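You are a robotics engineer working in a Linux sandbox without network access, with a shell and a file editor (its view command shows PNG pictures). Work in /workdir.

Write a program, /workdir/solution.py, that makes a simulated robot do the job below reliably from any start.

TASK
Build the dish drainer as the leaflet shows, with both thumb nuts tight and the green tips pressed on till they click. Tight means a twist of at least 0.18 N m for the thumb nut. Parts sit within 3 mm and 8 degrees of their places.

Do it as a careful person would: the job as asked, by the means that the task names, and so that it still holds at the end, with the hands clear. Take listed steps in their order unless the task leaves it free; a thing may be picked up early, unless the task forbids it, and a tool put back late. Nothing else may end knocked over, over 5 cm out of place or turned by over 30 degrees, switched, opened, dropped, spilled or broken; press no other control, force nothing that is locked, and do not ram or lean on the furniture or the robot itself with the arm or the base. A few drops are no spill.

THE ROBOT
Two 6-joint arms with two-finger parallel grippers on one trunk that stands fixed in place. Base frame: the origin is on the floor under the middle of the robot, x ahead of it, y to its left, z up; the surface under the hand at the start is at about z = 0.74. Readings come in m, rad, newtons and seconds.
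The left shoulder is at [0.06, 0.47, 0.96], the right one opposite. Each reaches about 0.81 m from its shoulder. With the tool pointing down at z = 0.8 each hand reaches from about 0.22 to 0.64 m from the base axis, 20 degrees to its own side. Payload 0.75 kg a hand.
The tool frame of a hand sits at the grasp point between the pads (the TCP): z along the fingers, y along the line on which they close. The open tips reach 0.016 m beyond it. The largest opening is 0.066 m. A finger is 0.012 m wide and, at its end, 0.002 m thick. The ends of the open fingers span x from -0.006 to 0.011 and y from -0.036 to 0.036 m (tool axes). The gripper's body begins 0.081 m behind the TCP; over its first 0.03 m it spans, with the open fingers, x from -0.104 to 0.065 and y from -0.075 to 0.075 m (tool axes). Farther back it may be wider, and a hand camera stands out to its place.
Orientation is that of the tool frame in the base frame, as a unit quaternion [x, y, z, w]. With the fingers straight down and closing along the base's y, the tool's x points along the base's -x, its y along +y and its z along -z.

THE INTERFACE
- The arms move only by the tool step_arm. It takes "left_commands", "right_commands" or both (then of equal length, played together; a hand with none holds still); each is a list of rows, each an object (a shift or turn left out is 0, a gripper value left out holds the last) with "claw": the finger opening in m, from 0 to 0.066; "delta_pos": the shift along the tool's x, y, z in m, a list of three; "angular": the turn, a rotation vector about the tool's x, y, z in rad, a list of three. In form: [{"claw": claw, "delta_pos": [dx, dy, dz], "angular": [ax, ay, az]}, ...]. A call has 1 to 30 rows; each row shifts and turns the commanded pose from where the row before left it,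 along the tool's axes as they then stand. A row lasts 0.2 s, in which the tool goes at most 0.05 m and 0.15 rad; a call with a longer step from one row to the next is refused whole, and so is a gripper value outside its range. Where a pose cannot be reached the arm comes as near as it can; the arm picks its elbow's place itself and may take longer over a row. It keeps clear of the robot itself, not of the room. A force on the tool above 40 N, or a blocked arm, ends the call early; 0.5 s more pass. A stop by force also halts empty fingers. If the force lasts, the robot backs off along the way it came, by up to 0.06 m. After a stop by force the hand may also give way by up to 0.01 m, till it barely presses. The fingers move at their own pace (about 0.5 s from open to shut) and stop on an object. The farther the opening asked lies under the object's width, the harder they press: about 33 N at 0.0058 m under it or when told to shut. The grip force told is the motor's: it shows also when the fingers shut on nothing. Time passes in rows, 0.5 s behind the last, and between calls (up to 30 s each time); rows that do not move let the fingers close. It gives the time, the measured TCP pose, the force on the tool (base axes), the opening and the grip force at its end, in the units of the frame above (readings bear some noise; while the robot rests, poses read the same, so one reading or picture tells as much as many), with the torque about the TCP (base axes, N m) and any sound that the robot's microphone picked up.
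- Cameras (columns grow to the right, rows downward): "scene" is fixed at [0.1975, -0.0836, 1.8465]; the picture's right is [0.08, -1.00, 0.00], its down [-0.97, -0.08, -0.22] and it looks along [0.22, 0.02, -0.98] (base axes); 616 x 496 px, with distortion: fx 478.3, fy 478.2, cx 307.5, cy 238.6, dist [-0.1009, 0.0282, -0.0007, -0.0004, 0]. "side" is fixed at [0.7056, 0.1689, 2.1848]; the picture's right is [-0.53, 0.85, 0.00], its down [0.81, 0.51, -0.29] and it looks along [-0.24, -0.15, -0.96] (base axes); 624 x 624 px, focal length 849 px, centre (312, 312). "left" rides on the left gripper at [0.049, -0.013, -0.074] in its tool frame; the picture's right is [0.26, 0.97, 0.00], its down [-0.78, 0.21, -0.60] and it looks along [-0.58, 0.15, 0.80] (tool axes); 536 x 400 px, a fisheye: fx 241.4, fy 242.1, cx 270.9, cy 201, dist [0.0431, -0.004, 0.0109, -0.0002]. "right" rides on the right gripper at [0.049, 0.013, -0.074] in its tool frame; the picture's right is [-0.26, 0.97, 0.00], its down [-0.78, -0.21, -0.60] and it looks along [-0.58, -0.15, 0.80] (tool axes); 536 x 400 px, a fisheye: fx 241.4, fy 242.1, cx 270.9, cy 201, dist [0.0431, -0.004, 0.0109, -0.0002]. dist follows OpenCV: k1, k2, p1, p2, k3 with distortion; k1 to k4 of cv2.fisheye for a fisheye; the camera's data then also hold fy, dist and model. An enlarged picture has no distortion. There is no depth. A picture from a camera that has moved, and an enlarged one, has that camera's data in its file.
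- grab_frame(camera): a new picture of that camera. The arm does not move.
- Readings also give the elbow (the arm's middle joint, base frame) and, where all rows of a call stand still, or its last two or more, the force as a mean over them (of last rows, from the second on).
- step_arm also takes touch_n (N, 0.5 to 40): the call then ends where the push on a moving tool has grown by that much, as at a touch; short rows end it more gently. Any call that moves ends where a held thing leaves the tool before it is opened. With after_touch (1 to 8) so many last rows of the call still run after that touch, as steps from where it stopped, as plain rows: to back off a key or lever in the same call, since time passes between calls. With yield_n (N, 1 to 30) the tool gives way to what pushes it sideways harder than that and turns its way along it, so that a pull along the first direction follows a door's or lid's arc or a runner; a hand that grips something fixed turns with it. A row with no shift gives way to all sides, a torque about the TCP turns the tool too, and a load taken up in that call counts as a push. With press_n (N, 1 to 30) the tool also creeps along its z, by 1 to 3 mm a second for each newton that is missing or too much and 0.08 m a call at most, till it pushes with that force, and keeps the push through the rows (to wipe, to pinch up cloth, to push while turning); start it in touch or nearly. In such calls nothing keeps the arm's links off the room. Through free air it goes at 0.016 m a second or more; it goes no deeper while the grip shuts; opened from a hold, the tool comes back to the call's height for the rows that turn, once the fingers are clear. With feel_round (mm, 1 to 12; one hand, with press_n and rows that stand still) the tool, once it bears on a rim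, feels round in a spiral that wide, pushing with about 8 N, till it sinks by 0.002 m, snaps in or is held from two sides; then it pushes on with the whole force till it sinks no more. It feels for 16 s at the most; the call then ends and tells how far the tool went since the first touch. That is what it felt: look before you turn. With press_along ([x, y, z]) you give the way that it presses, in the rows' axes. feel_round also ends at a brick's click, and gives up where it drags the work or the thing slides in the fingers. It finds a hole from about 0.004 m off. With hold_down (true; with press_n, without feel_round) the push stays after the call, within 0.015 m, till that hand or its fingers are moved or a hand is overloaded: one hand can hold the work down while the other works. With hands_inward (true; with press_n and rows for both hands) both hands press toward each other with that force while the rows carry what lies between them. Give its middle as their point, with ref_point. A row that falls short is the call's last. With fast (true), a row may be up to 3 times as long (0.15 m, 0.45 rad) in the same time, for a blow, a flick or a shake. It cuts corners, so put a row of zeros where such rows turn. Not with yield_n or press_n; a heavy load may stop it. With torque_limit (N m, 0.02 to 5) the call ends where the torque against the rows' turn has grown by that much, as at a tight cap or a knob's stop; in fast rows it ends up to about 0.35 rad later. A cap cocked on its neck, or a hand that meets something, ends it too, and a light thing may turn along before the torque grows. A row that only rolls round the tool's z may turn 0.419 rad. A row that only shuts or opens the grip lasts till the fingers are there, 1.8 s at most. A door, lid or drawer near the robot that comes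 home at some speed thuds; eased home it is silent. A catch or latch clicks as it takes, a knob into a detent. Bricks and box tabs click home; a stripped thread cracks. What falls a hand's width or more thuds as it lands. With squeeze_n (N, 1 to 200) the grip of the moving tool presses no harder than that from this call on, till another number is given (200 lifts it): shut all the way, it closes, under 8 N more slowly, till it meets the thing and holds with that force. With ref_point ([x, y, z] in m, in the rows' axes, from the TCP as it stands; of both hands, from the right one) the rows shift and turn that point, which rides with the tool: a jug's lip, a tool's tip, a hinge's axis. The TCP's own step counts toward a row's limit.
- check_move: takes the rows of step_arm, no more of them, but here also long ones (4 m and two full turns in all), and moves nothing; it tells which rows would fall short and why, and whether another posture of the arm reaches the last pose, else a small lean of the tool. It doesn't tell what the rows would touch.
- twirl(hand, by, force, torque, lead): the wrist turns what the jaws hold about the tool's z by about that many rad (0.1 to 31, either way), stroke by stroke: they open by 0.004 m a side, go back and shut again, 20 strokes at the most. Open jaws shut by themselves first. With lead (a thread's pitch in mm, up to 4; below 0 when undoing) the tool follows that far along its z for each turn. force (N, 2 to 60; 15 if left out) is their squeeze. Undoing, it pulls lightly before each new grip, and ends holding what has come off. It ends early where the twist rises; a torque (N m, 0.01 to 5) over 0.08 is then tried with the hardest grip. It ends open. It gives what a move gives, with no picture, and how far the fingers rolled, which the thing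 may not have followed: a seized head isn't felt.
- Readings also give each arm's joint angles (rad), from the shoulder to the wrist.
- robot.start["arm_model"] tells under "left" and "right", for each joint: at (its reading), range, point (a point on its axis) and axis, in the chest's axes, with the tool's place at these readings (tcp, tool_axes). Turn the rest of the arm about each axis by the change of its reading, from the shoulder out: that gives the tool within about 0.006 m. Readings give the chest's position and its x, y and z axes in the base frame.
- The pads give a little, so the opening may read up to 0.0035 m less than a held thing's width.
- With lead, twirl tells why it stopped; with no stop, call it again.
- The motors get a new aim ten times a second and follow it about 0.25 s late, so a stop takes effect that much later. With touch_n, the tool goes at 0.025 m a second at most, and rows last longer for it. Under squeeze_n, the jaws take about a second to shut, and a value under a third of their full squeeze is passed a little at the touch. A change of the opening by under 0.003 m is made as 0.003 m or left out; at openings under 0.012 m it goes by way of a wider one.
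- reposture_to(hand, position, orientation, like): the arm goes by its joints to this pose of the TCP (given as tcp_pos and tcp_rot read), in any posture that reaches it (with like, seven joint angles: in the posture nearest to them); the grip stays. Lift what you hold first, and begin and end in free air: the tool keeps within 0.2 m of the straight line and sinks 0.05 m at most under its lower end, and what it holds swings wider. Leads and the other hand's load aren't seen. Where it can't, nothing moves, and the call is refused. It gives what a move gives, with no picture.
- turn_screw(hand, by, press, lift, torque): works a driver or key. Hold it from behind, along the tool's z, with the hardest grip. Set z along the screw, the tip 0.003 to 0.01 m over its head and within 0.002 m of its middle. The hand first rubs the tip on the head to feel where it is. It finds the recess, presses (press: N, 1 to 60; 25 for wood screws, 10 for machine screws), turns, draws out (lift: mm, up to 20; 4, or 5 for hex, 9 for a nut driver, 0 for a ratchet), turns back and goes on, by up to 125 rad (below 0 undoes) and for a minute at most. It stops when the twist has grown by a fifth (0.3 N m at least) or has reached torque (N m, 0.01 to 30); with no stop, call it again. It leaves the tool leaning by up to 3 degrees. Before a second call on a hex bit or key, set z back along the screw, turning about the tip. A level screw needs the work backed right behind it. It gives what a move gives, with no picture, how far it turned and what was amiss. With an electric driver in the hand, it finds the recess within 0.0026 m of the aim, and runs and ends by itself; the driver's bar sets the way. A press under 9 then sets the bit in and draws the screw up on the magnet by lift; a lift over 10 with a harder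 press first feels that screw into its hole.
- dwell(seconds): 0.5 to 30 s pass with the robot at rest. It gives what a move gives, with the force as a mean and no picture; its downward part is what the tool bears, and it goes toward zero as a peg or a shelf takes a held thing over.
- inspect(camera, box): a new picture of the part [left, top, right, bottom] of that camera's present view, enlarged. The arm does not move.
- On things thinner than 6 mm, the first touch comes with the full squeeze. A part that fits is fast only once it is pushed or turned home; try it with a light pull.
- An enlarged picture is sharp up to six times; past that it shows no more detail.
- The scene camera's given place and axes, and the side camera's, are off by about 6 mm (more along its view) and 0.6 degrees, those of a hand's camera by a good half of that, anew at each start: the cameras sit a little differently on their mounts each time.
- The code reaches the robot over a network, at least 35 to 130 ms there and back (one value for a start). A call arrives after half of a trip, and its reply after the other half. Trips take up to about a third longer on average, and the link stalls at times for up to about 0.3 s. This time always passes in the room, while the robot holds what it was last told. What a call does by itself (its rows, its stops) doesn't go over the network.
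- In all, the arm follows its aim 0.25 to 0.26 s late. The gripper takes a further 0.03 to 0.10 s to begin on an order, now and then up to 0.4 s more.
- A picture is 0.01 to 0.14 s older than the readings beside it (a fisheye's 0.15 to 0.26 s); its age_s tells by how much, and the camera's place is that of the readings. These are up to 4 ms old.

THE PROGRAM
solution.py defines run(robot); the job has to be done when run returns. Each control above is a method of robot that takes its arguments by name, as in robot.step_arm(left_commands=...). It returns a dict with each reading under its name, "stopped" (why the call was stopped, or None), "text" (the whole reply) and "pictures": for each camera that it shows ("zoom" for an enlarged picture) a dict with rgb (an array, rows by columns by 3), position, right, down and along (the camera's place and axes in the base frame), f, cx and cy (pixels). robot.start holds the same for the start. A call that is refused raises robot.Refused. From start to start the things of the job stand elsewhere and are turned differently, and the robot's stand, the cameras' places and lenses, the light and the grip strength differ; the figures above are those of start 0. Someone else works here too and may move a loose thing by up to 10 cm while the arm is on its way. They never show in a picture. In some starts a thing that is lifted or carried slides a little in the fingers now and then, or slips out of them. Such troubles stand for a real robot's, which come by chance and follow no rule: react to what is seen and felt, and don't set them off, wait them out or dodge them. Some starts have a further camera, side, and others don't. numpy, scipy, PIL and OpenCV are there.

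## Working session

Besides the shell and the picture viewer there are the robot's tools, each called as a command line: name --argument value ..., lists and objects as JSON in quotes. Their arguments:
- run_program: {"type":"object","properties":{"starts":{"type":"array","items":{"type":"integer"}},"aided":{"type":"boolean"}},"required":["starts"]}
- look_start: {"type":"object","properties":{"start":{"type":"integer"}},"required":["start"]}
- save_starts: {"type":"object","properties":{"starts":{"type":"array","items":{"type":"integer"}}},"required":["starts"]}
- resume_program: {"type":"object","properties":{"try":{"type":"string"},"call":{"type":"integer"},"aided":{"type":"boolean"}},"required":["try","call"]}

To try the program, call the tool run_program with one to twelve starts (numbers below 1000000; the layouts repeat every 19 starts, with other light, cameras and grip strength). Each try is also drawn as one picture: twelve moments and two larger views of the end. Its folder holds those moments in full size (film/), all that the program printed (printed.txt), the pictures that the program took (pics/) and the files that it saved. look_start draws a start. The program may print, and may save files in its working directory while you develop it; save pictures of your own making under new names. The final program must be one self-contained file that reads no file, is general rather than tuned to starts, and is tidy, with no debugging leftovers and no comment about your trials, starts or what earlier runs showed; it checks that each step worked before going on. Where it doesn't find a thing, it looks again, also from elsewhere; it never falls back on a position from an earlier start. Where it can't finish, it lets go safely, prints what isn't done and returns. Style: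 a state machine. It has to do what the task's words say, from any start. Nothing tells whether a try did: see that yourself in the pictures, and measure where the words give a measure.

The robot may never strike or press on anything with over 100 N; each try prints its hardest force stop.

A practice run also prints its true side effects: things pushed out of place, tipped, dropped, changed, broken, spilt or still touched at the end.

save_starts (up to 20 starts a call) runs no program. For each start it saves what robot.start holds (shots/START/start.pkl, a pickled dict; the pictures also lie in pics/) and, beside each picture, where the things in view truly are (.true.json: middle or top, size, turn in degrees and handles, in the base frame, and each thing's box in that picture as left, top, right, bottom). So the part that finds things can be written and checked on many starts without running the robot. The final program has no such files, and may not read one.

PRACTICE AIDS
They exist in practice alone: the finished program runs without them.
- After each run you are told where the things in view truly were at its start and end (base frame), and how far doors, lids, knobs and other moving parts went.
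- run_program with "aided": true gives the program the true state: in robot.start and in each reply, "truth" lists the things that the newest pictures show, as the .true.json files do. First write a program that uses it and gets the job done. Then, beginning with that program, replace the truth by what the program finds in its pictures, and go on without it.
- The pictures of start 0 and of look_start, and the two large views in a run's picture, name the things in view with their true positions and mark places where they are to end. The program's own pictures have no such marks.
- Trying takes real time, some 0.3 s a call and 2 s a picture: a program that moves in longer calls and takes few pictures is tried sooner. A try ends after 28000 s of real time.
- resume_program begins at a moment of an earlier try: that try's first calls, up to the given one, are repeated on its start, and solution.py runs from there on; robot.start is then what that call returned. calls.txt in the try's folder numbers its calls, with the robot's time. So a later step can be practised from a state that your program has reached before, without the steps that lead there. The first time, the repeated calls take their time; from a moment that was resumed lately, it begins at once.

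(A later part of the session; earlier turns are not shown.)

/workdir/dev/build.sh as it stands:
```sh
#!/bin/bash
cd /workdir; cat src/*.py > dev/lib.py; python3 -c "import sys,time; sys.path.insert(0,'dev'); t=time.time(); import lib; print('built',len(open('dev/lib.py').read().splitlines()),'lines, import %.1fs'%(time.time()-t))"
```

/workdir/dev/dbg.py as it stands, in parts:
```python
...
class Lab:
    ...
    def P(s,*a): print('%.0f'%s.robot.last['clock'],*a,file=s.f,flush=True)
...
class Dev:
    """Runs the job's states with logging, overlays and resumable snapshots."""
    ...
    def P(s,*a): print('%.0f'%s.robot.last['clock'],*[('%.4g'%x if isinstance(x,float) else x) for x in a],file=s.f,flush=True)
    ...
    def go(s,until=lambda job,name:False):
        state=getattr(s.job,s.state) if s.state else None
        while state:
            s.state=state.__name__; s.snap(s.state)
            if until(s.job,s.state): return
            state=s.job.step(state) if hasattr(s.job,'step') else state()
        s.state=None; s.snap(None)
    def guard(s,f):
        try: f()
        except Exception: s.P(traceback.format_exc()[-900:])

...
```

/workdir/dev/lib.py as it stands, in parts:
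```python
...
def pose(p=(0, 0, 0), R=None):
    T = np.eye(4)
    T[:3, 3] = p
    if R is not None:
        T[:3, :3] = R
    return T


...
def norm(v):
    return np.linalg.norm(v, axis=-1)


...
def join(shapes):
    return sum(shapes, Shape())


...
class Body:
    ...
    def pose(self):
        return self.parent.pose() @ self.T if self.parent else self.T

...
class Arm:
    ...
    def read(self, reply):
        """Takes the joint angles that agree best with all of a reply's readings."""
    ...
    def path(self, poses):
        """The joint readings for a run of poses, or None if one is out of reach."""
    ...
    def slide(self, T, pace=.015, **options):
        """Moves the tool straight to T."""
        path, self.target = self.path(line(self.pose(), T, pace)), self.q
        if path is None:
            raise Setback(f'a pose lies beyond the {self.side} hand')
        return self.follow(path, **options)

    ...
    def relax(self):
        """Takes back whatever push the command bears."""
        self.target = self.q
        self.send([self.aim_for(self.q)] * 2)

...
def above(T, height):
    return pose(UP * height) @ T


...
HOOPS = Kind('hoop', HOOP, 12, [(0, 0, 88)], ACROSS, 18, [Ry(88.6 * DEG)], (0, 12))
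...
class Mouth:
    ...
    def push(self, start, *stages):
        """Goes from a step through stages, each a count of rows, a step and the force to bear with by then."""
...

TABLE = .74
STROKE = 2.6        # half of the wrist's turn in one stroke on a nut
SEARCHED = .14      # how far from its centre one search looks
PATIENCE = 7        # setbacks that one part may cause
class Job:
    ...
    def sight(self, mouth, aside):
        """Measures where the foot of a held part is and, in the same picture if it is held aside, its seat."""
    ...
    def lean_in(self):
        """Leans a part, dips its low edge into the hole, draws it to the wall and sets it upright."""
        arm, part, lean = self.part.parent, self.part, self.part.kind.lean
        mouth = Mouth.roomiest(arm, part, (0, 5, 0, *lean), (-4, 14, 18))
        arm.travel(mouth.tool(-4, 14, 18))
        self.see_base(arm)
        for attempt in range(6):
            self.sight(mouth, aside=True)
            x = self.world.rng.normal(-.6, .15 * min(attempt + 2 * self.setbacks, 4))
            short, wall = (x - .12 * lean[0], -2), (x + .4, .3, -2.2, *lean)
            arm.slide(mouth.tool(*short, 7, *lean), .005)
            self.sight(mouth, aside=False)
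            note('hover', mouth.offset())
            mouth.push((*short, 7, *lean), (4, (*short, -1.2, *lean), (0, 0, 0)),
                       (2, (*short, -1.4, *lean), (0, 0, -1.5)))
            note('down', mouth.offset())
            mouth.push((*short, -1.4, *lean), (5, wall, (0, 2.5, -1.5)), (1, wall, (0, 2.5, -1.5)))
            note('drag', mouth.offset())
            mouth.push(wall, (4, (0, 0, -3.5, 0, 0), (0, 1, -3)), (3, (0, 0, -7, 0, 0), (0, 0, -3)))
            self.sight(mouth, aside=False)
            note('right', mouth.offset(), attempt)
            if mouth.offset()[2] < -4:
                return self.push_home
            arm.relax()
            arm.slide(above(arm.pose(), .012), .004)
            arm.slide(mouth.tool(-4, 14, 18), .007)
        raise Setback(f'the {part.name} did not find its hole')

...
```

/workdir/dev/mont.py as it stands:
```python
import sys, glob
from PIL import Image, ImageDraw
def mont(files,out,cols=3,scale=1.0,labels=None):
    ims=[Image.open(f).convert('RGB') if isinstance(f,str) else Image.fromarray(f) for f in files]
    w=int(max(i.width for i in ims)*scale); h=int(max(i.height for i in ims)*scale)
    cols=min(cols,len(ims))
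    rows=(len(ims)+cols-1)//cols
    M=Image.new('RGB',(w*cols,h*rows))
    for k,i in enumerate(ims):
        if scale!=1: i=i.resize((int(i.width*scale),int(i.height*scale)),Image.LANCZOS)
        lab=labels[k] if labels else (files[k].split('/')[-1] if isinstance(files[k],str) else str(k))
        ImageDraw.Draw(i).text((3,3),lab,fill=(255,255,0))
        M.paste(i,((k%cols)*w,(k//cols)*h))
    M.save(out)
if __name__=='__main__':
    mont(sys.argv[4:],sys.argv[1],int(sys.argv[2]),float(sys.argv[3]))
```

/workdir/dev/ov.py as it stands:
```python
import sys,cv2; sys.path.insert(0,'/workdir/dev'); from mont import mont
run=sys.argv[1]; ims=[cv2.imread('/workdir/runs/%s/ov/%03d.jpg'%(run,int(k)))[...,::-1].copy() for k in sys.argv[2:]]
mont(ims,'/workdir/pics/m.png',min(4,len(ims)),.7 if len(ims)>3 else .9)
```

```bash
cd /workdir; python3 - <<'E'
import re,glob
for f in sorted(glob.glob('runs/03[01]_start*/out.txt')):
    out=''
    for l in open(f):
        m=re.match(r'\d+ on \[(.*)\] (\d)',l)
        if m: out+=(' | on' if m[2]=='0' else '')+' %.1f'%float(m[1].split()[2])
        m=re.match(r'\d+ stroke (\S+) \[(.*)\] \S+ \S+ (\w+)',l)
        if m: out+=' (%.1f>%.1f%s)'%(float(m[1]),float(m[2].split()[2]),'*' if m[3]=='True' else '')
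        if re.match(r'\d+ tight',l): out+='T'
        if 'SETBACK regrip' in l: out+=' X'
    print(f[5:16],out)
E
c(){ sed 's/  */ /g; s/\[ /[/g' | cut -c1-125; };  n=$(grep -n "SETBACK regrip" runs/031_start11/out.txt | head -1 | cut -d: -f1); sed -n "$((n-10)),$((n+22))p" runs/031_start11/out.txt | c
```

```text
030_start10  (6.4>5.3) (5.9>5.9) (5.1>5.4) (5.9>3.9) (4.3>4.7) (3.5>2.9) (2.2>2.7) (3.1>2.9)T (6.7>5.6) (6.9>6.0) (5.7>6.2) (5.6>4.8) (3.8>2.9) (3.4>3.5) (2.9>2.4) (2.1>1.8)T
030_start2/  (6.6>5.6) (6.0>5.6) (4.9>5.3) (4.9>4.7) (3.9>3.7) (2.9>2.4) (2.4>1.8) (1.0>0.7)T (6.2>5.7) (5.2>6.5) (5.0>5.3) (4.1>6.1) (5.5>4.8) (3.5>2.5) (2.5>2.9) (1.8>1.5)T
030_start3/  (5.0>4.0) (5.0>4.6) (4.4>3.8) (3.1>3.1) (2.6>2.2) (1.9>1.7) (0.9>0.8) (0.6>0.8)T (6.2>5.1) (6.5>7.3) (7.9>4.8) (4.2>4.1) (3.8>2.9) (2.8>2.5) (2.1>1.0) (1.3>1.1)T
030_start5/  (6.5>5.4) (5.9>6.2) (6.2>5.5) (4.4>4.3) (3.9>4.3) (3.4>2.4) (2.4>1.8) (1.4>1.4)T
030_start6/  (6.4>6.0) (5.9>7.0) (7.1>6.7) (4.6>4.1) (3.8>4.2) (3.5>3.6) (5.4>4.1) (2.8>2.3)T (6.7>5.6) (5.6>5.1) (5.0>4.5) (4.5>4.8) (4.8>4.3) (4.1>3.0) (1.3>0.7) (1.2>1.0)T
030_start7/ 
030_start8/  (6.2>5.0) (5.0>4.7) (5.0>4.8) (4.7>4.8) (3.7>3.0) (2.9>2.0) (1.9>1.3) (1.3>1.4)T (6.5>5.5) (6.7>6.2) (5.5>4.5) (3.7>3.2) (3.3>3.0) (2.5>2.1) (1.4>1.4) (1.0>0.7)T
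030_start9/ 
031_start1/ 
031_start11  | on -3.4 (5.6>4.7) (4.6>5.9) (4.6>5.6) (4.4>3.3) (3.5>3.7) (2.7>1.8) (1.9>1.6) (1.4>1.0*)T | on -3.0 (6.0>5.2) (9.1>4.6) (11.1>8.9) X X X X X (9.1>5.8) (7.5>5.5) (10.1>7.8) (5.5>5.9) X (2.4>2.1*)T
031_start12  | on -1.6 -1.6 -1.6 -1.9 -1.6 -1.5 (7.9>6.8) (8.9>7.1) (7.3>9.1) (10.6>10.5) X X (5.0>5.2) (7.2>6.3) (4.7>5.6) (4.6>3.9*)T | on -3.3 (5.7>4.9) (9.0>5.7) (6.6>4.1) (5.0>4.7) (5.6>2.4) (4.8>1.6) (3.9>1.0) (3.5>3.5*)T
031_start13  | on -2.7 (6.3>5.1) (7.7>7.8) (6.2>5.8) (4.3>6.4) (6.0>5.8) (4.0>4.9) (4.0>2.7) (2.4>2.0*)T | on -2.9 (6.1>5.0) (4.6>4.2) (4.1>3.2) (3.6>3.7) (4.1>3.4) (2.2>1.6) (2.0>0.9) (0.5>0.4*)T
031_start14  | on -3.7 (5.3>4.1) (5.0>4.8) (4.1>5.3) (3.5>5.2) (3.5>5.8) (3.5>2.8) (2.1>2.5) (0.8>1.1*) X (1.3>2.9*)T | on -1.6 -2.0 -1.6 -1.7 -1.8 -1.6 (9.4>6.8) (6.3>6.1) (5.8>5.4) (4.4>4.5) (5.6>3.9) (3.7>3.1) (3.1>1.6) (1.7>1.2*)T
031_start15  | on -3.0 (6.0>4.8) (5.6>4.2) (4.3>4.4) (4.1>4.5) (3.4>2.7) (2.6>2.5) (2.3>2.8) (1.2>1.4*)T | on -2.4 (6.6>5.8) (5.9>6.4) (5.2>5.4) (5.3>4.9) (6.2>3.0) (1.7>3.8) (2.6>2.2) (1.7>1.5*)T
031_start16  | on -3.1 (5.9>5.0) (5.2>5.7) (3.5>6.0) (4.9>3.4) (4.6>2.4) (4.7>3.6) (2.5>1.3) (1.2>1.2*)T | on -3.5 (5.5>4.8) (4.2>6.3) (4.7>4.3) (3.5>4.1) (2.4>3.9) (2.8>2.5) (1.1>3.1) (2.9>2.7*)T
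031_start17 
031_start18  | on -3.5 (5.5>4.7) (4.8>4.6) (4.0>4.1) (3.4>3.3) (3.0>2.1) (1.8>1.3) (1.1>1.6) (0.7>0.7*)T | on -2.4 (6.6>6.4) (7.5>7.0) (6.4>5.5) (5.5>4.7) (4.9>3.5) (4.4>4.2) (4.3>2.8) (1.6>1.3*)T
031_start4/  | on -2.7 (6.3>5.1) (5.2>5.3) (4.8>4.7) (4.1>4.4) (3.0>2.9) (2.2>1.7) (1.9>1.0) (1.1>0.8*)T | on -2.9 (6.1>5.2) (5.2>7.1) (5.5>4.6) (4.9>6.0) (1.8>1.7) (2.6>1.9) (3.1>1.9) (0.9>0.8*)T
031_start5/  | on -2.6 (6.4>5.5) (6.2>5.1) (5.3>4.5) (5.1>4.4) (4.2>3.1) (2.8>2.9) (2.4>2.4) (1.7>2.6*)T | on -1.9 -1.8 -1.7 -1.9 -1.8 -1.6 (7.4>5.5) (6.2>5.8) (6.3>3.6) (4.0>3.8) (2.9>2.3) (2.8>1.9) (2.7>2.3) (1.4>1.2*)T
031_start9/  | on -2.5 (6.5>5.5) (6.4>5.3) (5.3>5.3) (4.9>3.9) (5.7>4.6) (3.4>3.3) (5.1>3.4) (1.9>1.5*)T | on -2.3 (6.7>5.9) (6.3>5.9) (5.5>5.7) (5.5>4.4) (4.2>3.6) (3.6>3.2) (3.0>2.3) (1.9>1.5*)T
457 regrip [0.73 -0.76 143.63] [3.46 1.78 1.81]
462 == call 279 turn_nut thumb nut
466 stroke 9.097 [3.31 -0.02 4.58] 2.607 26.5 False
467 == call 281 regrip_nut thumb nut
472 see 085 r thumb nut OK sh 0.82 d [-0.5 -0. -2.5] [-0.4 0.2 0.3]
472 regrip [1.38 0.56 143.02] [3.25 0.8 -0.02]
476 == call 287 turn_nut thumb nut
480 stroke 11.07 [5.22 0.93 8.86] 2.595 26.5 False
482 == call 289 regrip_nut thumb nut
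487 see 086 r thumb nut NO sh 0.29 d [0.9 -1.9 -1.1] [0.7 -0.8 -0.2]
487 SETBACK regrip_nut the thumb nut is not to be seen on its stud
487 == call 292 recover thumb nut
491 == call 295 search thumb nut
498 see 087 r base OK sh 0.90 d [0.1 0.5 0.4] [-0.1 0. 0. ]
498 see 088 r thumb nut OK sh 0.75 d [1.1 -6.6 5.9] [-2.2 1.2 -3.4] k1 [0.37 0.75]
498 == call 298 regrip_nut thumb nut
504 see 089 r thumb nut NO sh 0.30 d [1. 0.7 0.5] [-0.4 -0.6 0.7]
504 SETBACK regrip_nut the thumb nut is not to be seen on its stud
504 == call 302 recover thumb nut
509 == call 305 search thumb nut
515 see 090 r base OK sh 0.91 d [-0.2 0.3 0.1] [-0. -0. 0.]
515 see 091 r thumb nut OK sh 0.75 d [0.1 0. 0.3] [-0.3 0.3 -0.5] k0 [0.75 0.79]
515 == call 308 regrip_nut thumb nut
522 see 092 r thumb nut NO sh 0.35 d [0.6 0.6 0.4] [-0.3 0. 0.1]
522 SETBACK regrip_nut the thumb nut is not to be seen on its stud
522 == call 312 recover thumb nut
526 == call 315 search thumb nut
533 see 093 r base OK sh 0.91 d [-0.3 0.4 0.1] [-0.1 -0. -0. ]
533 see 094 r thumb nut OK sh 0.74 d [0.2 0.1 -0. ] [-0.1 0.2 -0.5] k0 [0.74 0.79]
533 == call 318 regrip_nut thumb nut
539 see 095 r thumb nut NO sh 0.29 d [0.8 0.2 0.4] [-0.1 0.3 -0.1]
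539 SETBACK regrip_nut the thumb nut is not to be seen on its stud
539 == call 322 recover thumb nut
```

```bash
cd /workdir; c(){ sed 's/  */ /g; s/\[ /[/g' | cut -c1-125; };  n=$(grep -n "SETBACK regrip" runs/031_start11/out.txt | head -1 | cut -d: -f1); sed -n "$((n-30)),$((n-9))p" runs/031_start11/out.txt | c; grep -E "^[0-9]+ (regrip|stroke)" runs/031_start11/out.txt | tail -10 | c; python3 dev/ov.py 031_start11 83 84 85 86 88 89 92 95
```

```text
416 see 077 l thumb nut OK sh 0.80 d [-0.6 0.2 -0.8] [-0.4 0.7 0.3]
416 seated [0.43 -0.09 0.8 0.14 0.82 0.17]
416 == call 252 choose thumb nut
416 == call 252 fetch thumb nut
424 grasp [-0.26 0.97 22. ] 0
427 see 078 r thumb nut OK sh 0.80 d [-0.6 0.4 -0.3] [0.1 0.2 0.4] k0 [0.8 0.81]
431 at [0.36 -0.04 0.67 0.04 0.01 -0.03]
434 see 079 r thumb nut OK sh 0.76 d [0.2 0.2 -0.2] [-0. 0.3 -0.3]
434 held [0.41 0.58 0.46 0.03 -0.02 -0.47] 26.5 32.9
434 == call 262 carry thumb nut
434 == call 262 start_nut thumb nut
439 see 080 r base OK sh 0.87 d [-0.6 0.3 -0.2] [-0. -0.1 0.1]
439 see 081 r post OK sh 0.94 d [0.7 -0.7 0.3] [-0.7 0.2 -0.5]
439 see 082 r thumb nut OK sh 0.89 d [-0. -0.1 0.3] [0.4 -0.6 0.5]
444 see 083 r thumb nut OK sh 0.84 d [0.1 -1.6 1.9] [0.1 0.3 -0.5]
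447 on [0.68 0.13 -2.99] 0
447 == call 271 turn_nut thumb nut
451 stroke 6.006 [3.03 0.71 5.23] 2.599 26.5 False
452 == call 273 regrip_nut thumb nut
457 see 084 r thumb nut OK sh 0.81 d [0.7 -2.6 1.6] [-0.7 0.5 0.2]
457 regrip [0.73 -0.76 143.63] [3.46 1.78 1.81]
462 == call 279 turn_nut thumb nut
574 regrip [-0.41 0.52 141.79] [3.28 1.53 30.47]
584 stroke 9.131 [2.06 0.04 5.75] 2.602 26.9 False
590 regrip [0.69 -0.08 141.54] [3.03 2.51 11.02]
599 stroke 7.515 [0.26 0.09 5.53] 2.602 26.5 False
605 regrip [3.26 0.07 144.92] [-0.56 0.6 2.72]
613 stroke 10.05 [2.12 2.27 7.75] 2.6 26.5 False
619 regrip [0.96 0.68 142.36] [3.46 1.93 6.01]
627 stroke 5.491 [1.85 1.17 5.87] 2.599 26.9 False
651 regrip [0.79 1. 139.32] [3.99 1.56 36.14]
662 stroke 2.374 [1.07 -0.54 2.15] -0.724 26.9 True
```

View /workdir/pics/m.png

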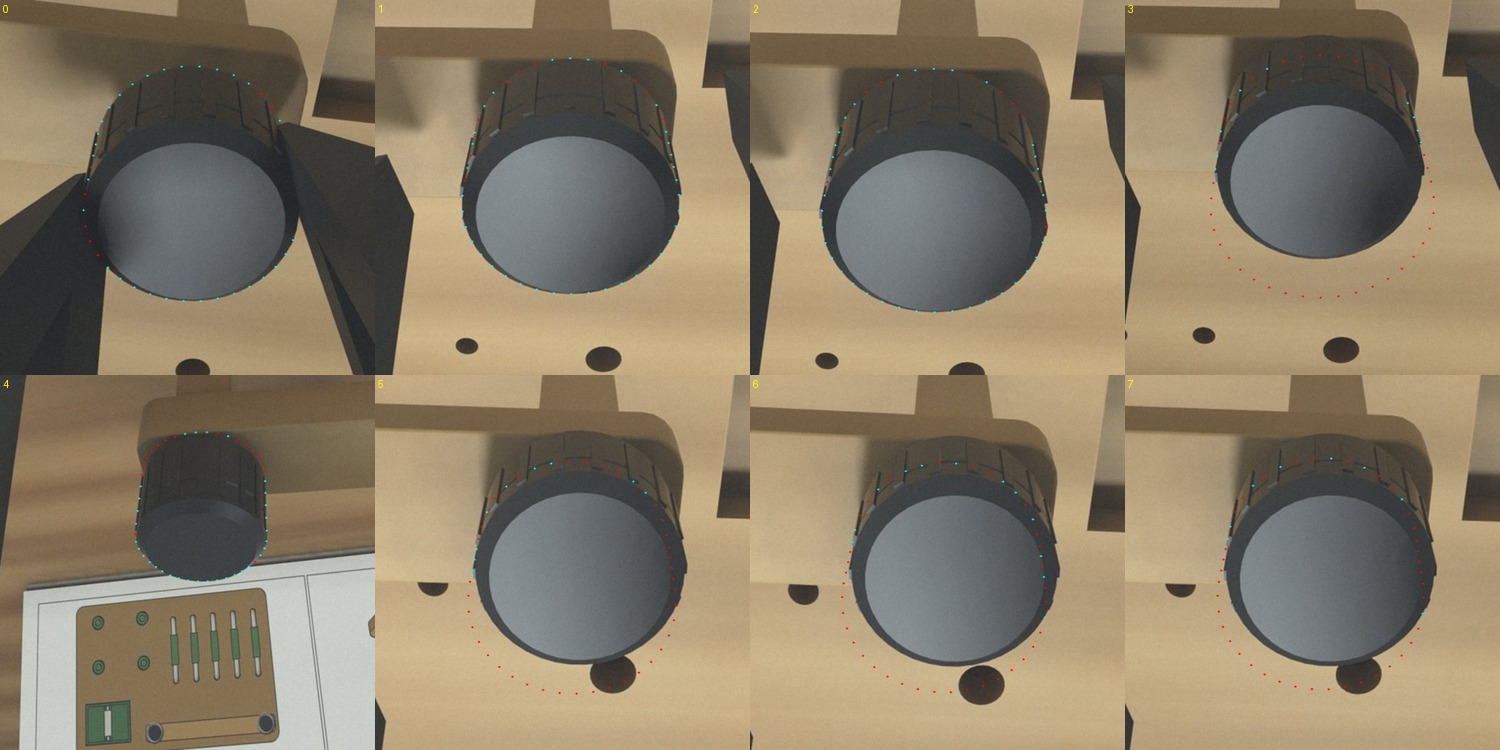

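```bash
cd /workdir; cp -r src dev/src_031; python3 - <<'E'
p='src/h_job.py'; s=open(p).read()
s=s.replace("mouth.push(wall, (4, (0, 0, -3.5, 0, 0), (0, 1, -3)), (3, (0, 0, -7, 0, 0), (0, 0, -3)))","mouth.push(wall, (RIGHTING, (0, 0, -3.5, 0, 0), (0, 1, -3)), (3, (0, 0, -7, 0, 0), (0, 0, -3)))")
s=s.replace("TABLE = .74\n","TABLE = .74\nRIGHTING = 12\n")
s=s.replace("""        for attempt in range(6):
            self.sight(mouth, aside=True)""","""        for attempt in range(TRIES):
            self.sight(mouth, aside=True)""").replace("RIGHTING = 12\n","RIGHTING = 12\nTRIES = 6\n")
open(p,'w').write(s)
E
dev/build.sh
cat > solution.py <<'E'
import sys; sys.path.insert(0,'/workdir/dev')
from dbg import *
import lib
def run(robot):
    d=Dev(robot)
    def f():
        job=d.job
        for p in job.parts[:7]: p.fitted=True
        d.go(lambda j,n:n=='lean_in')
        arm=job.part.parent; lib.TRIES=1
        V=[(4,12),(14,12),(4,8),(12,8),(10,5)]
        k=d.no%5; V=V[k:]+V[:k]
        for rows,lean in V*2:
            lib.RIGHTING=rows; HOOPS.lean=(0,lean); d.P('VAR',rows,lean)
            try:
                job.lean_in(); arm.relax(); arm.slide(above(arm.pose(),.02),.003)
            except Setback as e: d.P('S',e)
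    d.guard(f)
E
```

```text
built 1656 lines, import 0.6s
```

run_program --starts '[18,15,5,11,13,16,12,14]'

```text
start 18: the program ran to its end; ended at 272 s after 170 calls; force stops 0; side effects: dryer hoop4 is still touched; picture: runs/032_start18/film.png
truly, at the start (base frame, m): dish drainer base middle [0.5, -0.042, 0.752], turned -98.0 degrees; plate hoop middle [0.428, 0.369, 0.793], turned -92.0 degrees; plate hoop middle [0.427, 0.325, 0.793], turned -92.0 degrees; plate hoop middle [0.426, 0.281, 0.793], turned -92.0 degrees; plate hoop middle [0.425, 0.237, 0.793], turned -92.0 degrees; plate hoop middle [0.423, 0.193, 0.793], turned -92.0 degrees; bottle peg middle [0.388, -0.295, 0.801], turned -91.0 degrees; bottle peg middle [0.45, -0.295, 0.801], turned -91.0 degrees; bottle peg middle [0.512, -0.296, 0.801], turned -91.0 degrees; bottle peg middle [0.574, -0.297, 0.801], turned -91.0 degrees; rail post middle [0.582, -0.412, 0.818], turned -91.0 degrees; rail post middle [0.522, -0.411, 0.818], turned -91.0 degrees; cloth rail middle [0.481, -0.471, 0.774], turned -1.0 degrees; cutlery cup middle [0.567, 0.33, 0.8], turned -92.0 degrees; cup divider middle [0.561, 0.216, 0.795], turned -2.0 degrees; peg tip middle [0.378, -0.352, 0.771], turned -91.0 degrees
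truly, at the end (base frame, m): dish drainer base middle [0.372, -0.024, 0.752], turned -97.0 degrees; plate hoop middle [0.428, 0.369, 0.793], turned -92.0 degrees; plate hoop middle [0.427, 0.325, 0.793], turned -92.0 degrees; plate hoop middle [0.426, 0.281, 0.793], turned -92.0 degrees; plate hoop middle [0.425, 0.237, 0.793], turned -92.0 degrees; plate hoop middle [0.341, 0.0, 0.831], turned -97.0 degrees; bottle peg middle [0.388, -0.295, 0.801], turned -91.0 degrees; bottle peg middle [0.45, -0.295, 0.801], turned -91.0 degrees; bottle peg middle [0.512, -0.296, 0.801], turned -91.0 degrees; bottle peg middle [0.574, -0.297, 0.801], turned -91.0 degrees; rail post middle [0.582, -0.412, 0.818], turned -91.0 degrees; rail post middle [0.522, -0.411, 0.818], turned -91.0 degrees; cloth rail middle [0.481, -0.471, 0.774], turned -1.0 degrees; cutlery cup middle [0.567, 0.33, 0.8], turned -92.0 degrees; cup divider middle [0.561, 0.216, 0.795], turned -2.0 degrees; peg tip middle [0.378, -0.352, 0.771], turned -91.0 degrees

start 15: the program ran to its end; ended at 276 s after 170 calls; force stops 0; side effects: dryer hoop4 is still touched; picture: runs/032_start15/film.png
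truly, at the start (base frame, m): dish drainer base middle [0.517, -0.037, 0.752], turned -88.0 degrees; plate hoop middle [0.418, 0.365, 0.793], turned -90.0 degrees; plate hoop middle [0.418, 0.321, 0.793], turned -90.0 degrees; plate hoop middle [0.418, 0.277, 0.793], turned -90.0 degrees; plate hoop middle [0.418, 0.233, 0.793], turned -90.0 degrees; plate hoop middle [0.418, 0.189, 0.793], turned -90.0 degrees; bottle peg middle [0.374, -0.288, 0.801], turned -88.0 degrees; bottle peg middle [0.436, -0.286, 0.801], turned -88.0 degrees; bottle peg middle [0.498, -0.284, 0.801], turned -88.0 degrees; bottle peg middle [0.56, -0.282, 0.801], turned -88.0 degrees; rail post middle [0.572, -0.397, 0.818], turned -88.0 degrees; rail post middle [0.512, -0.399, 0.818], turned -88.0 degrees; cloth rail middle [0.474, -0.46, 0.774], turned 2.0 degrees; cutlery cup middle [0.558, 0.33, 0.8], turned -90.0 degrees; cup divider middle [0.555, 0.215, 0.795], turned 0.0 degrees; peg tip middle [0.365, -0.345, 0.771], turned -88.0 degrees
truly, at the end (base frame, m): dish drainer base middle [0.359, -0.027, 0.752], turned -92.0 degrees; plate hoop middle [0.418, 0.365, 0.793], turned -90.0 degrees; plate hoop middle [0.418, 0.321, 0.793], turned -90.0 degrees; plate hoop middle [0.418, 0.277, 0.793], turned -90.0 degrees; plate hoop middle [0.418, 0.233, 0.793], turned -90.0 degrees; plate hoop middle [0.329, -0.021, 0.827], turned -92.0 degrees; bottle peg middle [0.374, -0.288, 0.801], turned -88.0 degrees; bottle peg middle [0.436, -0.286, 0.801], turned -88.0 degrees; bottle peg middle [0.498, -0.284, 0.801], turned -88.0 degrees; bottle peg middle [0.56, -0.282, 0.801], turned -88.0 degrees; rail post middle [0.572, -0.397, 0.818], turned -88.0 degrees; rail post middle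 [0.512, -0.399, 0.818], turned -88.0 degrees; cloth rail middle [0.474, -0.46, 0.774], turned 2.0 degrees; cutlery cup middle [0.558, 0.33, 0.8], turned -90.0 degrees; cup divider middle [0.555, 0.215, 0.795], turned 0.0 degrees; peg tip middle [0.365, -0.345, 0.771], turned -88.0 degrees

start 5: the program ran to its end; ended at 262 s after 162 calls; force stops 0; side effects: dryer hoop4 is still touched; picture: runs/032_start5/film.png
truly, at the start (base frame, m): dish drainer base middle [0.45, 0.0, 0.752], turned -95.0 degrees; plate hoop middle [0.368, 0.415, 0.793], turned -90.0 degrees; plate hoop middle [0.368, 0.371, 0.793], turned -90.0 degrees; plate hoop middle [0.368, 0.327, 0.793], turned -90.0 degrees; plate hoop middle [0.368, 0.283, 0.793], turned -90.0 degrees; plate hoop middle [0.368, 0.239, 0.793], turned -90.0 degrees; bottle peg middle [0.333, -0.25, 0.801], turned -89.0 degrees; bottle peg middle [0.395, -0.25, 0.801], turned -89.0 degrees; bottle peg middle [0.457, -0.249, 0.801], turned -89.0 degrees; bottle peg middle [0.519, -0.248, 0.801], turned -89.0 degrees; rail post middle [0.53, -0.363, 0.818], turned -89.0 degrees; rail post middle [0.47, -0.364, 0.818], turned -89.0 degrees; cloth rail middle [0.431, -0.424, 0.774], turned 1.0 degrees; cutlery cup middle [0.508, 0.38, 0.8], turned -90.0 degrees; cup divider middle [0.505, 0.265, 0.795], turned 0.0 degrees; peg tip middle [0.324, -0.308, 0.771], turned -89.0 degrees
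truly, at the end (base frame, m): dish drainer base middle [0.363, -0.008, 0.752], turned -104.0 degrees; plate hoop middle [0.368, 0.415, 0.793], turned -90.0 degrees; plate hoop middle [0.368, 0.371, 0.793], turned -90.0 degrees; plate hoop middle [0.368, 0.327, 0.793], turned -90.0 degrees; plate hoop middle [0.368, 0.283, 0.793], turned -90.0 degrees; plate hoop middle [0.335, 0.005, 0.825], turned -104.0 degrees; bottle peg middle [0.333, -0.25, 0.801], turned -89.0 degrees; bottle peg middle [0.395, -0.25, 0.801], turned -89.0 degrees; bottle peg middle [0.457, -0.249, 0.801], turned -89.0 degrees; bottle peg middle [0.519, -0.248, 0.801], turned -89.0 degrees; rail post middle [0.53, -0.363, 0.818], turned -89.0 degrees; rail post middle [0.47, -0.364, 0.818], turned -89.0 degrees; cloth rail middle [0.431, -0.424, 0.774], turned 1.0 degrees; cutlery cup middle [0.508, 0.38, 0.8], turned -90.0 degrees; cup divider middle [0.505, 0.265, 0.795], turned 0.0 degrees; peg tip middle [0.324, -0.308, 0.771], turned -89.0 degrees

start 11: the program ran to its end; ended at 260 s after 163 calls; force stops 0; side effects: dryer hoop4 is still touched; picture: runs/032_start11/film.png
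truly, at the start (base frame, m): dish drainer base middle [0.456, -0.05, 0.752], turned -95.0 degrees; plate hoop middle [0.425, 0.376, 0.793], turned -93.0 degrees; plate hoop middle [0.423, 0.332, 0.793], turned -93.0 degrees; plate hoop middle [0.42, 0.288, 0.793], turned -93.0 degrees; plate hoop middle [0.418, 0.244, 0.793], turned -93.0 degrees; plate hoop middle [0.415, 0.2, 0.793], turned -93.0 degrees; bottle peg middle [0.365, -0.294, 0.801], turned -94.0 degrees; bottle peg middle [0.426, -0.298, 0.801], turned -94.0 degrees; bottle peg middle [0.488, -0.302, 0.801], turned -94.0 degrees; bottle peg middle [0.55, -0.306, 0.801], turned -94.0 degrees; rail post middle [0.552, -0.421, 0.818], turned -94.0 degrees; rail post middle [0.492, -0.417, 0.818], turned -94.0 degrees; cloth rail middle [0.448, -0.475, 0.774], turned -4.0 degrees; cutlery cup middle [0.563, 0.333, 0.8], turned -93.0 degrees; cup divider middle [0.554, 0.218, 0.795], turned -3.0 degrees; peg tip middle [0.351, -0.35, 0.771], turned -94.0 degrees
truly, at the end (base frame, m): dish drainer base middle [0.365, -0.02, 0.752], turned -97.0 degrees; plate hoop middle [0.425, 0.376, 0.793], turned -93.0 degrees; plate hoop middle [0.423, 0.332, 0.793], turned -93.0 degrees; plate hoop middle [0.42, 0.288, 0.793], turned -93.0 degrees; plate hoop middle [0.418, 0.244, 0.793], turned -93.0 degrees; plate hoop middle [0.333, 0.004, 0.83], turned -96.0 degrees; bottle peg middle [0.365, -0.294, 0.801], turned -94.0 degrees; bottle peg middle [0.426, -0.298, 0.801], turned -94.0 degrees; bottle peg middle [0.488, -0.302, 0.801], turned -94.0 degrees; bottle peg middle [0.55, -0.306, 0.801], turned -94.0 degrees; rail post middle [0.552, -0.421, 0.818], turned -94.0 degrees; rail post middle [0.492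, -0.417, 0.818], turned -94.0 degrees; cloth rail middle [0.448, -0.475, 0.774], turned -4.0 degrees; cutlery cup middle [0.563, 0.333, 0.8], turned -93.0 degrees; cup divider middle [0.554, 0.218, 0.795], turned -3.0 degrees; peg tip middle [0.351, -0.35, 0.771], turned -94.0 degrees

start 13: the program ran to its end; ended at 264 s after 165 calls; force stops 0; side effects: dryer hoop4 is still touched; picture: runs/032_start13/film.png
truly, at the start (base frame, m): dish drainer base middle [0.436, 0.008, 0.752], turned -93.0 degrees; plate hoop middle [0.368, 0.415, 0.793], turned -90.0 degrees; plate hoop middle [0.368, 0.371, 0.793], turned -90.0 degrees; plate hoop middle [0.368, 0.327, 0.793], turned -90.0 degrees; plate hoop middle [0.368, 0.283, 0.793], turned -90.0 degrees; plate hoop middle [0.368, 0.239, 0.793], turned -90.0 degrees; bottle peg middle [0.329, -0.238, 0.801], turned -97.0 degrees; bottle peg middle [0.391, -0.245, 0.801], turned -97.0 degrees; bottle peg middle [0.452, -0.253, 0.801], turned -97.0 degrees; bottle peg middle [0.514, -0.26, 0.801], turned -97.0 degrees; rail post middle [0.509, -0.375, 0.818], turned -97.0 degrees; rail post middle [0.45, -0.368, 0.818], turned -97.0 degrees; cloth rail middle [0.403, -0.423, 0.774], turned -7.0 degrees; cutlery cup middle [0.508, 0.38, 0.8], turned -90.0 degrees; cup divider middle [0.505, 0.265, 0.795], turned 0.0 degrees; peg tip middle [0.312, -0.294, 0.771], turned -97.0 degrees
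truly, at the end (base frame, m): dish drainer base middle [0.369, -0.017, 0.752], turned -102.0 degrees; plate hoop middle [0.368, 0.415, 0.793], turned -90.0 degrees; plate hoop middle [0.368, 0.371, 0.793], turned -90.0 degrees; plate hoop middle [0.368, 0.327, 0.793], turned -90.0 degrees; plate hoop middle [0.368, 0.283, 0.793], turned -90.0 degrees; plate hoop middle [0.339, 0.01, 0.831], turned -102.0 degrees; bottle peg middle [0.329, -0.238, 0.801], turned -97.0 degrees; bottle peg middle [0.391, -0.245, 0.801], turned -97.0 degrees; bottle peg middle [0.452, -0.253, 0.801], turned -97.0 degrees; bottle peg middle [0.514, -0.26, 0.801], turned -97.0 degrees; rail post middle [0.509, -0.375, 0.818], turned -97.0 degrees; rail post middle [0.45, -0.368, 0.818], turned -97.0 degrees; cloth rail middle [0.403, -0.423, 0.774], turned -7.0 degrees; cutlery cup middle [0.508, 0.38, 0.8], turned -90.0 degrees; cup divider middle [0.505, 0.265, 0.795], turned 0.0 degrees; peg tip middle [0.312, -0.294, 0.771], turned -97.0 degrees

start 16: the program ran to its end; ended at 270 s after 161 calls; force stops 0; side effects: dryer hoop4 is still touched; picture: runs/032_start16/film.png
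truly, at the start (base frame, m): dish drainer base middle [0.402, 0.003, 0.752], turned -97.0 degrees; plate hoop middle [0.368, 0.415, 0.793], turned -90.0 degrees; plate hoop middle [0.368, 0.371, 0.793], turned -90.0 degrees; plate hoop middle [0.368, 0.327, 0.793], turned -90.0 degrees; plate hoop middle [0.368, 0.283, 0.793], turned -90.0 degrees; plate hoop middle [0.368, 0.239, 0.793], turned -90.0 degrees; bottle peg middle [0.328, -0.24, 0.801], turned -90.0 degrees; bottle peg middle [0.39, -0.24, 0.801], turned -90.0 degrees; bottle peg middle [0.452, -0.239, 0.801], turned -90.0 degrees; bottle peg middle [0.514, -0.239, 0.801], turned -90.0 degrees; rail post middle [0.524, -0.354, 0.818], turned -90.0 degrees; rail post middle [0.464, -0.354, 0.818], turned -90.0 degrees; cloth rail middle [0.425, -0.414, 0.774], turned 0.0 degrees; cutlery cup middle [0.508, 0.38, 0.8], turned -90.0 degrees; cup divider middle [0.505, 0.265, 0.795], turned 0.0 degrees; peg tip middle [0.319, -0.297, 0.771], turned -90.0 degrees
truly, at the end (base frame, m): dish drainer base middle [0.364, -0.009, 0.752], turned -105.0 degrees; plate hoop middle [0.368, 0.415, 0.793], turned -90.0 degrees; plate hoop middle [0.368, 0.371, 0.793], turned -90.0 degrees; plate hoop middle [0.368, 0.327, 0.793], turned -90.0 degrees; plate hoop middle [0.368, 0.283, 0.793], turned -90.0 degrees; plate hoop middle [0.338, 0.02, 0.833], turned -105.0 degrees; bottle peg middle [0.328, -0.24, 0.801], turned -90.0 degrees; bottle peg middle [0.39, -0.24, 0.801], turned -90.0 degrees; bottle peg middle [0.452, -0.239, 0.801], turned -90.0 degrees; bottle peg middle [0.514, -0.239, 0.801], turned -90.0 degrees; rail post middle [0.524, -0.354, 0.818], turned -90.0 degrees; rail post middle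 [0.464, -0.354, 0.818], turned -90.0 degrees; cloth rail middle [0.425, -0.414, 0.774], turned 0.0 degrees; cutlery cup middle [0.508, 0.38, 0.8], turned -90.0 degrees; cup divider middle [0.505, 0.265, 0.795], turned 0.0 degrees; peg tip middle [0.319, -0.297, 0.771], turned -90.0 degrees

start 12: the program ran to its end; ended at 267 s after 163 calls; force stops 0; side effects: dryer hoop4 is still touched; picture: runs/032_start12/film.png
truly, at the start (base frame, m): dish drainer base middle [0.424, -0.002, 0.752], turned -96.0 degrees; plate hoop middle [0.368, 0.415, 0.793], turned -90.0 degrees; plate hoop middle [0.368, 0.371, 0.793], turned -90.0 degrees; plate hoop middle [0.368, 0.327, 0.793], turned -90.0 degrees; plate hoop middle [0.368, 0.283, 0.793], turned -90.0 degrees; plate hoop middle [0.368, 0.239, 0.793], turned -90.0 degrees; bottle peg middle [0.303, -0.245, 0.801], turned -90.0 degrees; bottle peg middle [0.365, -0.246, 0.801], turned -90.0 degrees; bottle peg middle [0.427, -0.246, 0.801], turned -90.0 degrees; bottle peg middle [0.489, -0.246, 0.801], turned -90.0 degrees; rail post middle [0.498, -0.361, 0.818], turned -90.0 degrees; rail post middle [0.438, -0.361, 0.818], turned -90.0 degrees; cloth rail middle [0.398, -0.421, 0.774], turned 0.0 degrees; cutlery cup middle [0.508, 0.38, 0.8], turned -90.0 degrees; cup divider middle [0.505, 0.265, 0.795], turned 0.0 degrees; peg tip middle [0.293, -0.302, 0.771], turned -90.0 degrees
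truly, at the end (base frame, m): dish drainer base middle [0.374, -0.017, 0.752], turned -103.0 degrees; plate hoop middle [0.368, 0.415, 0.793], turned -90.0 degrees; plate hoop middle [0.368, 0.371, 0.793], turned -90.0 degrees; plate hoop middle [0.368, 0.327, 0.793], turned -90.0 degrees; plate hoop middle [0.368, 0.283, 0.793], turned -90.0 degrees; plate hoop middle [0.347, -0.006, 0.825], turned -103.0 degrees; bottle peg middle [0.303, -0.245, 0.801], turned -90.0 degrees; bottle peg middle [0.365, -0.246, 0.801], turned -90.0 degrees; bottle peg middle [0.427, -0.246, 0.801], turned -90.0 degrees; bottle peg middle [0.489, -0.246, 0.801], turned -90.0 degrees; rail post middle [0.498, -0.361, 0.818], turned -90.0 degrees; rail post middle [0.438, -0.361, 0.818], turned -90.0 degrees; cloth rail middle [0.398, -0.421, 0.774], turned 0.0 degrees; cutlery cup middle [0.508, 0.38, 0.8], turned -90.0 degrees; cup divider middle [0.505, 0.265, 0.795], turned 0.0 degrees; peg tip middle [0.293, -0.302, 0.771], turned -90.0 degrees

start 14: the program ran to its end; ended at 273 s after 167 calls; force stops 0; side effects: dryer hoop4 is still touched; picture: runs/032_start14/film.png
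truly, at the start (base frame, m): dish drainer base middle [0.481, 0.002, 0.752], turned -97.0 degrees; plate hoop middle [0.476, 0.426, 0.793], turned -92.0 degrees; plate hoop middle [0.474, 0.382, 0.793], turned -92.0 degrees; plate hoop middle [0.473, 0.338, 0.793], turned -92.0 degrees; plate hoop middle [0.471, 0.294, 0.793], turned -92.0 degrees; plate hoop middle [0.47, 0.25, 0.793], turned -92.0 degrees; bottle peg middle [0.438, -0.239, 0.801], turned -89.0 degrees; bottle peg middle [0.5, -0.237, 0.801], turned -89.0 degrees; bottle peg middle [0.562, -0.236, 0.801], turned -89.0 degrees; bottle peg middle [0.624, -0.234, 0.801], turned -89.0 degrees; rail post middle [0.636, -0.349, 0.818], turned -89.0 degrees; rail post middle [0.576, -0.35, 0.818], turned -89.0 degrees; cloth rail middle [0.538, -0.411, 0.774], turned 1.0 degrees; cutlery cup middle [0.615, 0.386, 0.8], turned -92.0 degrees; cup divider middle [0.608, 0.271, 0.795], turned -2.0 degrees; peg tip middle [0.43, -0.296, 0.771], turned -89.0 degrees
truly, at the end (base frame, m): dish drainer base middle [0.362, 0.0, 0.752], turned -102.0 degrees; plate hoop middle [0.476, 0.426, 0.793], turned -92.0 degrees; plate hoop middle [0.474, 0.382, 0.793], turned -92.0 degrees; plate hoop middle [0.473, 0.338, 0.793], turned -92.0 degrees; plate hoop middle [0.471, 0.294, 0.793], turned -92.0 degrees; plate hoop middle [0.333, 0.013, 0.824], turned -103.0 degrees; bottle peg middle [0.438, -0.239, 0.801], turned -89.0 degrees; bottle peg middle [0.5, -0.237, 0.801], turned -89.0 degrees; bottle peg middle [0.562, -0.236, 0.801], turned -89.0 degrees; bottle peg middle [0.624, -0.234, 0.801], turned -89.0 degrees; rail post middle [0.636, -0.349, 0.818], turned -89.0 degrees; rail post middle [0.576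, -0.35, 0.818], turned -89.0 degrees; cloth rail middle [0.538, -0.411, 0.774], turned 1.0 degrees; cutlery cup middle [0.615, 0.386, 0.8], turned -92.0 degrees; cup divider middle [0.608, 0.271, 0.795], turned -2.0 degrees; peg tip middle [0.43, -0.296, 0.771], turned -89.0 degrees
```

```bash
cd /workdir; cat > dev/var.py <<'E'
import re,glob,collections,sys
R=collections.defaultdict(list)
for f in sorted(glob.glob('runs/%s_start*/out.txt'%sys.argv[1])):
    for l in open(f):
        m=re.match(r'\d+ VAR (.*)',l)
        if m: v=m[1]; cur=[]
        m=re.match(r'\d+ (down|drag|right) \[(.*)\]',l)
        if m:
            cur.append([float(x) for x in m[2].split()])
            if m[1]=='right': R[v].append((f.split('start')[1].split('/')[0],cur))
for v,rs in R.items():
    print(v,'ok %d/%d'%(sum(c[2][2]<-4 for _,c in rs),len(rs)))
    print('   ',' '.join('%s:%.0f/%.1f/%.0f'%(s,c[0][2],c[1][2],c[2][2]) for s,c in rs))
E
python3 dev/var.py 032
```

```text
14 12 ok 16/16
    11:-3/-2.8/-10 11:-1/-4.0/-11 12:-3/-2.6/-10 12:-3/-1.6/-11 13:-3/-1.6/-9 13:-1/-1.7/-9 14:-2/-3.6/-9 14:-2/-3.7/-9 15:-1/-2.9/-10 15:-1/-1.9/-9 16:-1/-4.3/-10 16:-2/-2.7/-8 18:-2/-2.1/-10 18:-2/-1.9/-9 5:-4/-2.5/-9 5:-2/-2.1/-9
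4 8 ok 4/16
    11:-1/-5.2/-10 11:-2/-3.6/-10 12:-1/-3.1/-10 12:-2/-3.4/-1 13:-1/-2.8/-0 13:-2/-3.2/-1 14:-2/-1.8/-1 14:-1/-1.2/-1 15:-2/-2.6/-1 15:-2/-1.8/-1 16:-2/-3.7/-2 16:-0/-1.5/-1 18:-2/-2.0/-0 18:-3/-2.4/-1 5:-0/-1.4/-7 5:-3/-1.8/-0
12 8 ok 16/16
    11:-1/-3.4/-9 11:-1/-2.6/-8 12:-2/-1.6/-11 12:-2/-0.6/-10 13:-3/-2.3/-10 13:-2/-2.6/-9 14:-2/-2.8/-10 14:-2/-2.7/-10 15:-3/-2.5/-10 15:-1/-2.3/-9 16:-2/-1.9/-9 16:-2/-3.6/-8 18:-3/-3.2/-10 18:-2/-2.2/-8 5:-1/-2.6/-7 5:-3/-1.4/-9
10 5 ok 15/16
    11:-4/-3.3/-13 11:-2/-2.5/-9 12:-1/-0.9/-9 12:-1/-0.9/-9 13:-1/-0.9/-1 13:-1/-2.7/-7 14:-2/-2.8/-10 14:-4/-3.1/-8 15:-4/-2.1/-10 15:-0/-0.8/-8 16:-4/-0.7/-7 16:-3/-3.0/-9 18:-0/-2.7/-10 18:-2/-2.7/-8 5:-1/-1.0/-8 5:-1/-3.5/-8
4 12 ok 2/16
    11:-1/-2.9/-1 11:-1/-1.9/-0 12:-1/-2.3/-1 12:-3/-2.4/-1 13:-1/-1.4/-1 13:-0/-1.7/-0 14:-2/-3.5/-1 14:-3/-2.5/-1 15:-3/-3.0/-1 15:-2/-2.0/-0 16:-2/-3.1/-9 16:-2/-2.1/-1 18:-1/-1.8/-1 18:-1/-0.5/-0 5:-1/-1.8/-8 5:-1/-1.9/-0
```

```bash
cd /workdir; grep -l "left the tool" runs/0[23]*/out.txt; grep -h "left the tool" runs/0[23]*/out.txt | grep TEXT | cut -c1-260; python3 - <<'E'
import re,glob,numpy as np
for f in sorted(glob.glob('runs/03[01]_start*/out.txt')):
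    st=None; out=[]
    for l in open(f):
        m=re.match(r'\d+ == call \d+ (\w+) ?(.*)',l)
        if m: st,part=m.groups(); first=True; continue
        m=re.match(r'\d+ held \[(.*)\]',l)
        if m:
            v=np.array(m[1].split(),float)
            if np.abs(v[:3]).max()>3.5 or np.abs(v[3:]).max()>5: out.append('held %s %s'%(part,v.round(0)))
        m=re.match(r'\d+ +see (\d+) \w (.*) (OK|NO) sh ([\d.]+) d \[(.*?)\] \[(.*?)\]',l)
        if m and m[2]==part and first and st in('lean_in','lower_in','stand','hand_over','start_nut'):
            first=False; d=np.array(m[5].split(),float); r=np.array(m[6].split(),float)
            if np.linalg.norm(d)>2 or np.linalg.norm(r)>3: out.append('%s %s#%s %s %s'%(st,part,m[1],d.round(0),r.round(0)))
    print(f[5:16],'; '.join(out))
E
n=$(grep -n "left the tool" runs/031_start14/out.txt | head -1 | cut -d: -f1); sed -n "$((n-6)),$((n+14))p" runs/031_start14/out.txt | cut -c1-150; grep -n "" runs/031_start14/calls.txt | sed -n '555,562p' | cut -c1-300
```

```text
runs/024_start0/out.txt
runs/031_start14/out.txt
876   TEXT step_arm ['stopped in row 9 (left hand): the held thing left the tool; the commanded pose is now the measured one']
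030_start10 held thumb nut [-0.  0.  4.  0.  0. -1.]; start_nut thumb nut#069 [ 0. -2.  3.] [ 0. -1.  0.]
030_start2/ 
030_start3/ held thumb nut [ 0. -0.  4.  0.  0.  2.]
030_start5/ 
030_start6/ lean_in hoop#116 [ 0. -3.  2.] [0. 0. 0.]; lean_in hoop#127 [ 0. -2.  2.] [ 0.  0. -0.]; lower_in tip#257 [ 0. -1.  2.] [-0.  0.  0.]
030_start7/ 
030_start8/ 
030_start9/ held post [-4. -1.  1. -1.  3.  1.]; lean_in post#030 [-0. -2.  4.] [-1. -1.  0.]
031_start1/ held rail [ 4.  0. -0.  1. -0. -1.]; lower_in rail#057 [-2. -3.  1.] [ 2. -1. -0.]
031_start11 lean_in post#021 [-0. -3.  2.] [-2.  0.  0.]; lean_in post#043 [ 0.  1. -2.] [ 0. -0.  1.]; lower_in divider#132 [-0. -2.  1.] [-0.  0. -0.]; lean_in hoop#171 [ 0. -2.  2.] [0. 0. 0.]; held peg [ 1.  0. -4. -0. -0. -1.]
031_start12 start_nut thumb nut#105 [-0. -2.  3.] [-1.  1. -0.]; lower_in divider#137 [-1. -6.  3.] [-1.  0.  0.]
031_start13 lean_in post#029 [ 0.  1. -2.] [ 0.  0. -0.]; start_nut thumb nut#059 [ 0.  0. -2.] [0. 1. 0.]; lean_in peg#202 [-0. -1. -1.] [-3.  4. -3.]
031_start14 lower_in rail#038 [-1. -2.  1.] [ 2. -1. -0.]; stand thumb nut#048 [-0. -2.  1.] [ 0. -0.  0.]; held cup [ 0.  0.  5.  1. -0. -0.]; stand cup#095 [ 0. -4.  5.] [-0.  0.  0.]; hand_over divider#108 [ 1. -3.  0.] [1. 0. 0.]
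031_start15 lower_in divider#124 [-0. -2.  1.] [-0.  0. -0.]
031_start16 stand thumb nut#048 [-0. -2.  4.] [-0.  0. -0.]; held peg [ 0.  0. -4.  1. -1.  1.]
031_start17 lean_in post#045 [ 1.  2. -3.] [-0. -1.  0.]
031_start18 lean_in post#019 [ 1.  2. -2.] [ 1. -1.  0.]; lean_in post#033 [ 0.  1. -2.] [ 0.  0. -0.]; held divider [ 0.  0.  4. -0. -0. -0.]
031_start4/ hand_over divider#095 [ 0. -2.  2.] [-0. -0. -0.]; lower_in divider#100 [-0. -2.  1.] [-0.  0. -0.]; held peg [-1.  0. -4.  1. -0. -0.]
031_start5/ held peg [-0.  0. -4.  1.  1.  1.]
031_start9/ held thumb nut [ 1.  1.  4. -1.  0.  2.]
865 seated [-0.45 -0.13 -0.66  0.02  0.01 -0.01]
865 == call 500 choose hoop
865 == call 500 fetch hoop
865 grasp [ 0.   2.5 99. ] 0
869   see 154 l hoop OK sh 0.85 d [0.2 0.  0.5] [-0.1  0.  -0. ]
872 at [ 0.1  -0.09  0.7  -0.03 -0.03  0.13]
876   TEXT step_arm ['stopped in row 9 (left hand): the held thing left the tool; the commanded pose is now the measured one']
876 SETBACK fetch stopped in row 9 (left hand): the held thing left the tool; the commanded pose is now the measured one
876 == call 506 recover hoop
882 == call 510 search hoop
888   see 155 l tray OK sh 0.76 d [-0.6  0.3 -0.2] [-0.1 -0.1 -0. ] k0 [0.76 0.76]
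888   see 156 l hoop NO sh 0.44 d [  4.1 -12.5  -0.5] [-8.1 -1.  -2.6] k1 [0.05 0.44]
899   see 157 l tray OK sh 0.96 d [ 0.2 -0.1 -0.2] [-0.  0.  0.]
899   see 158 l hoop NO sh 0.45 d [  4.8 -16.7   3.6] [-10.4  -3.1  -2.1] k1 [0.25 0.45]
910   see 159 l tray OK sh 0.91 d [0.1 0.4 0.1] [-0.  0.  0.]
921   see 160 l tray OK sh 1.00 d [-0.6 -0.5 -0.1] [ 0.1 -0.  -0. ]
932   see 161 l tray OK sh 0.93 d [-0.3 -0.2  0.2] [-0.   0.1 -0. ]
954   see 162 l base OK sh 0.83 d [-0.8  0.9 -0.4] [-0.1 -0.1 -0.2]
965   see 163 l base OK sh 0.82 d [-0.8 -0.3 -0.5] [ 0.  -0.1  0. ]
980   see 164 r tray OK sh 0.90 d [-0.   0.3  0.4] [-0.  -0.   0.1]
990   see 165 r tray OK sh 0.90 d [-0.2  0.3 -0.1] [-0. -0.  0.]
```

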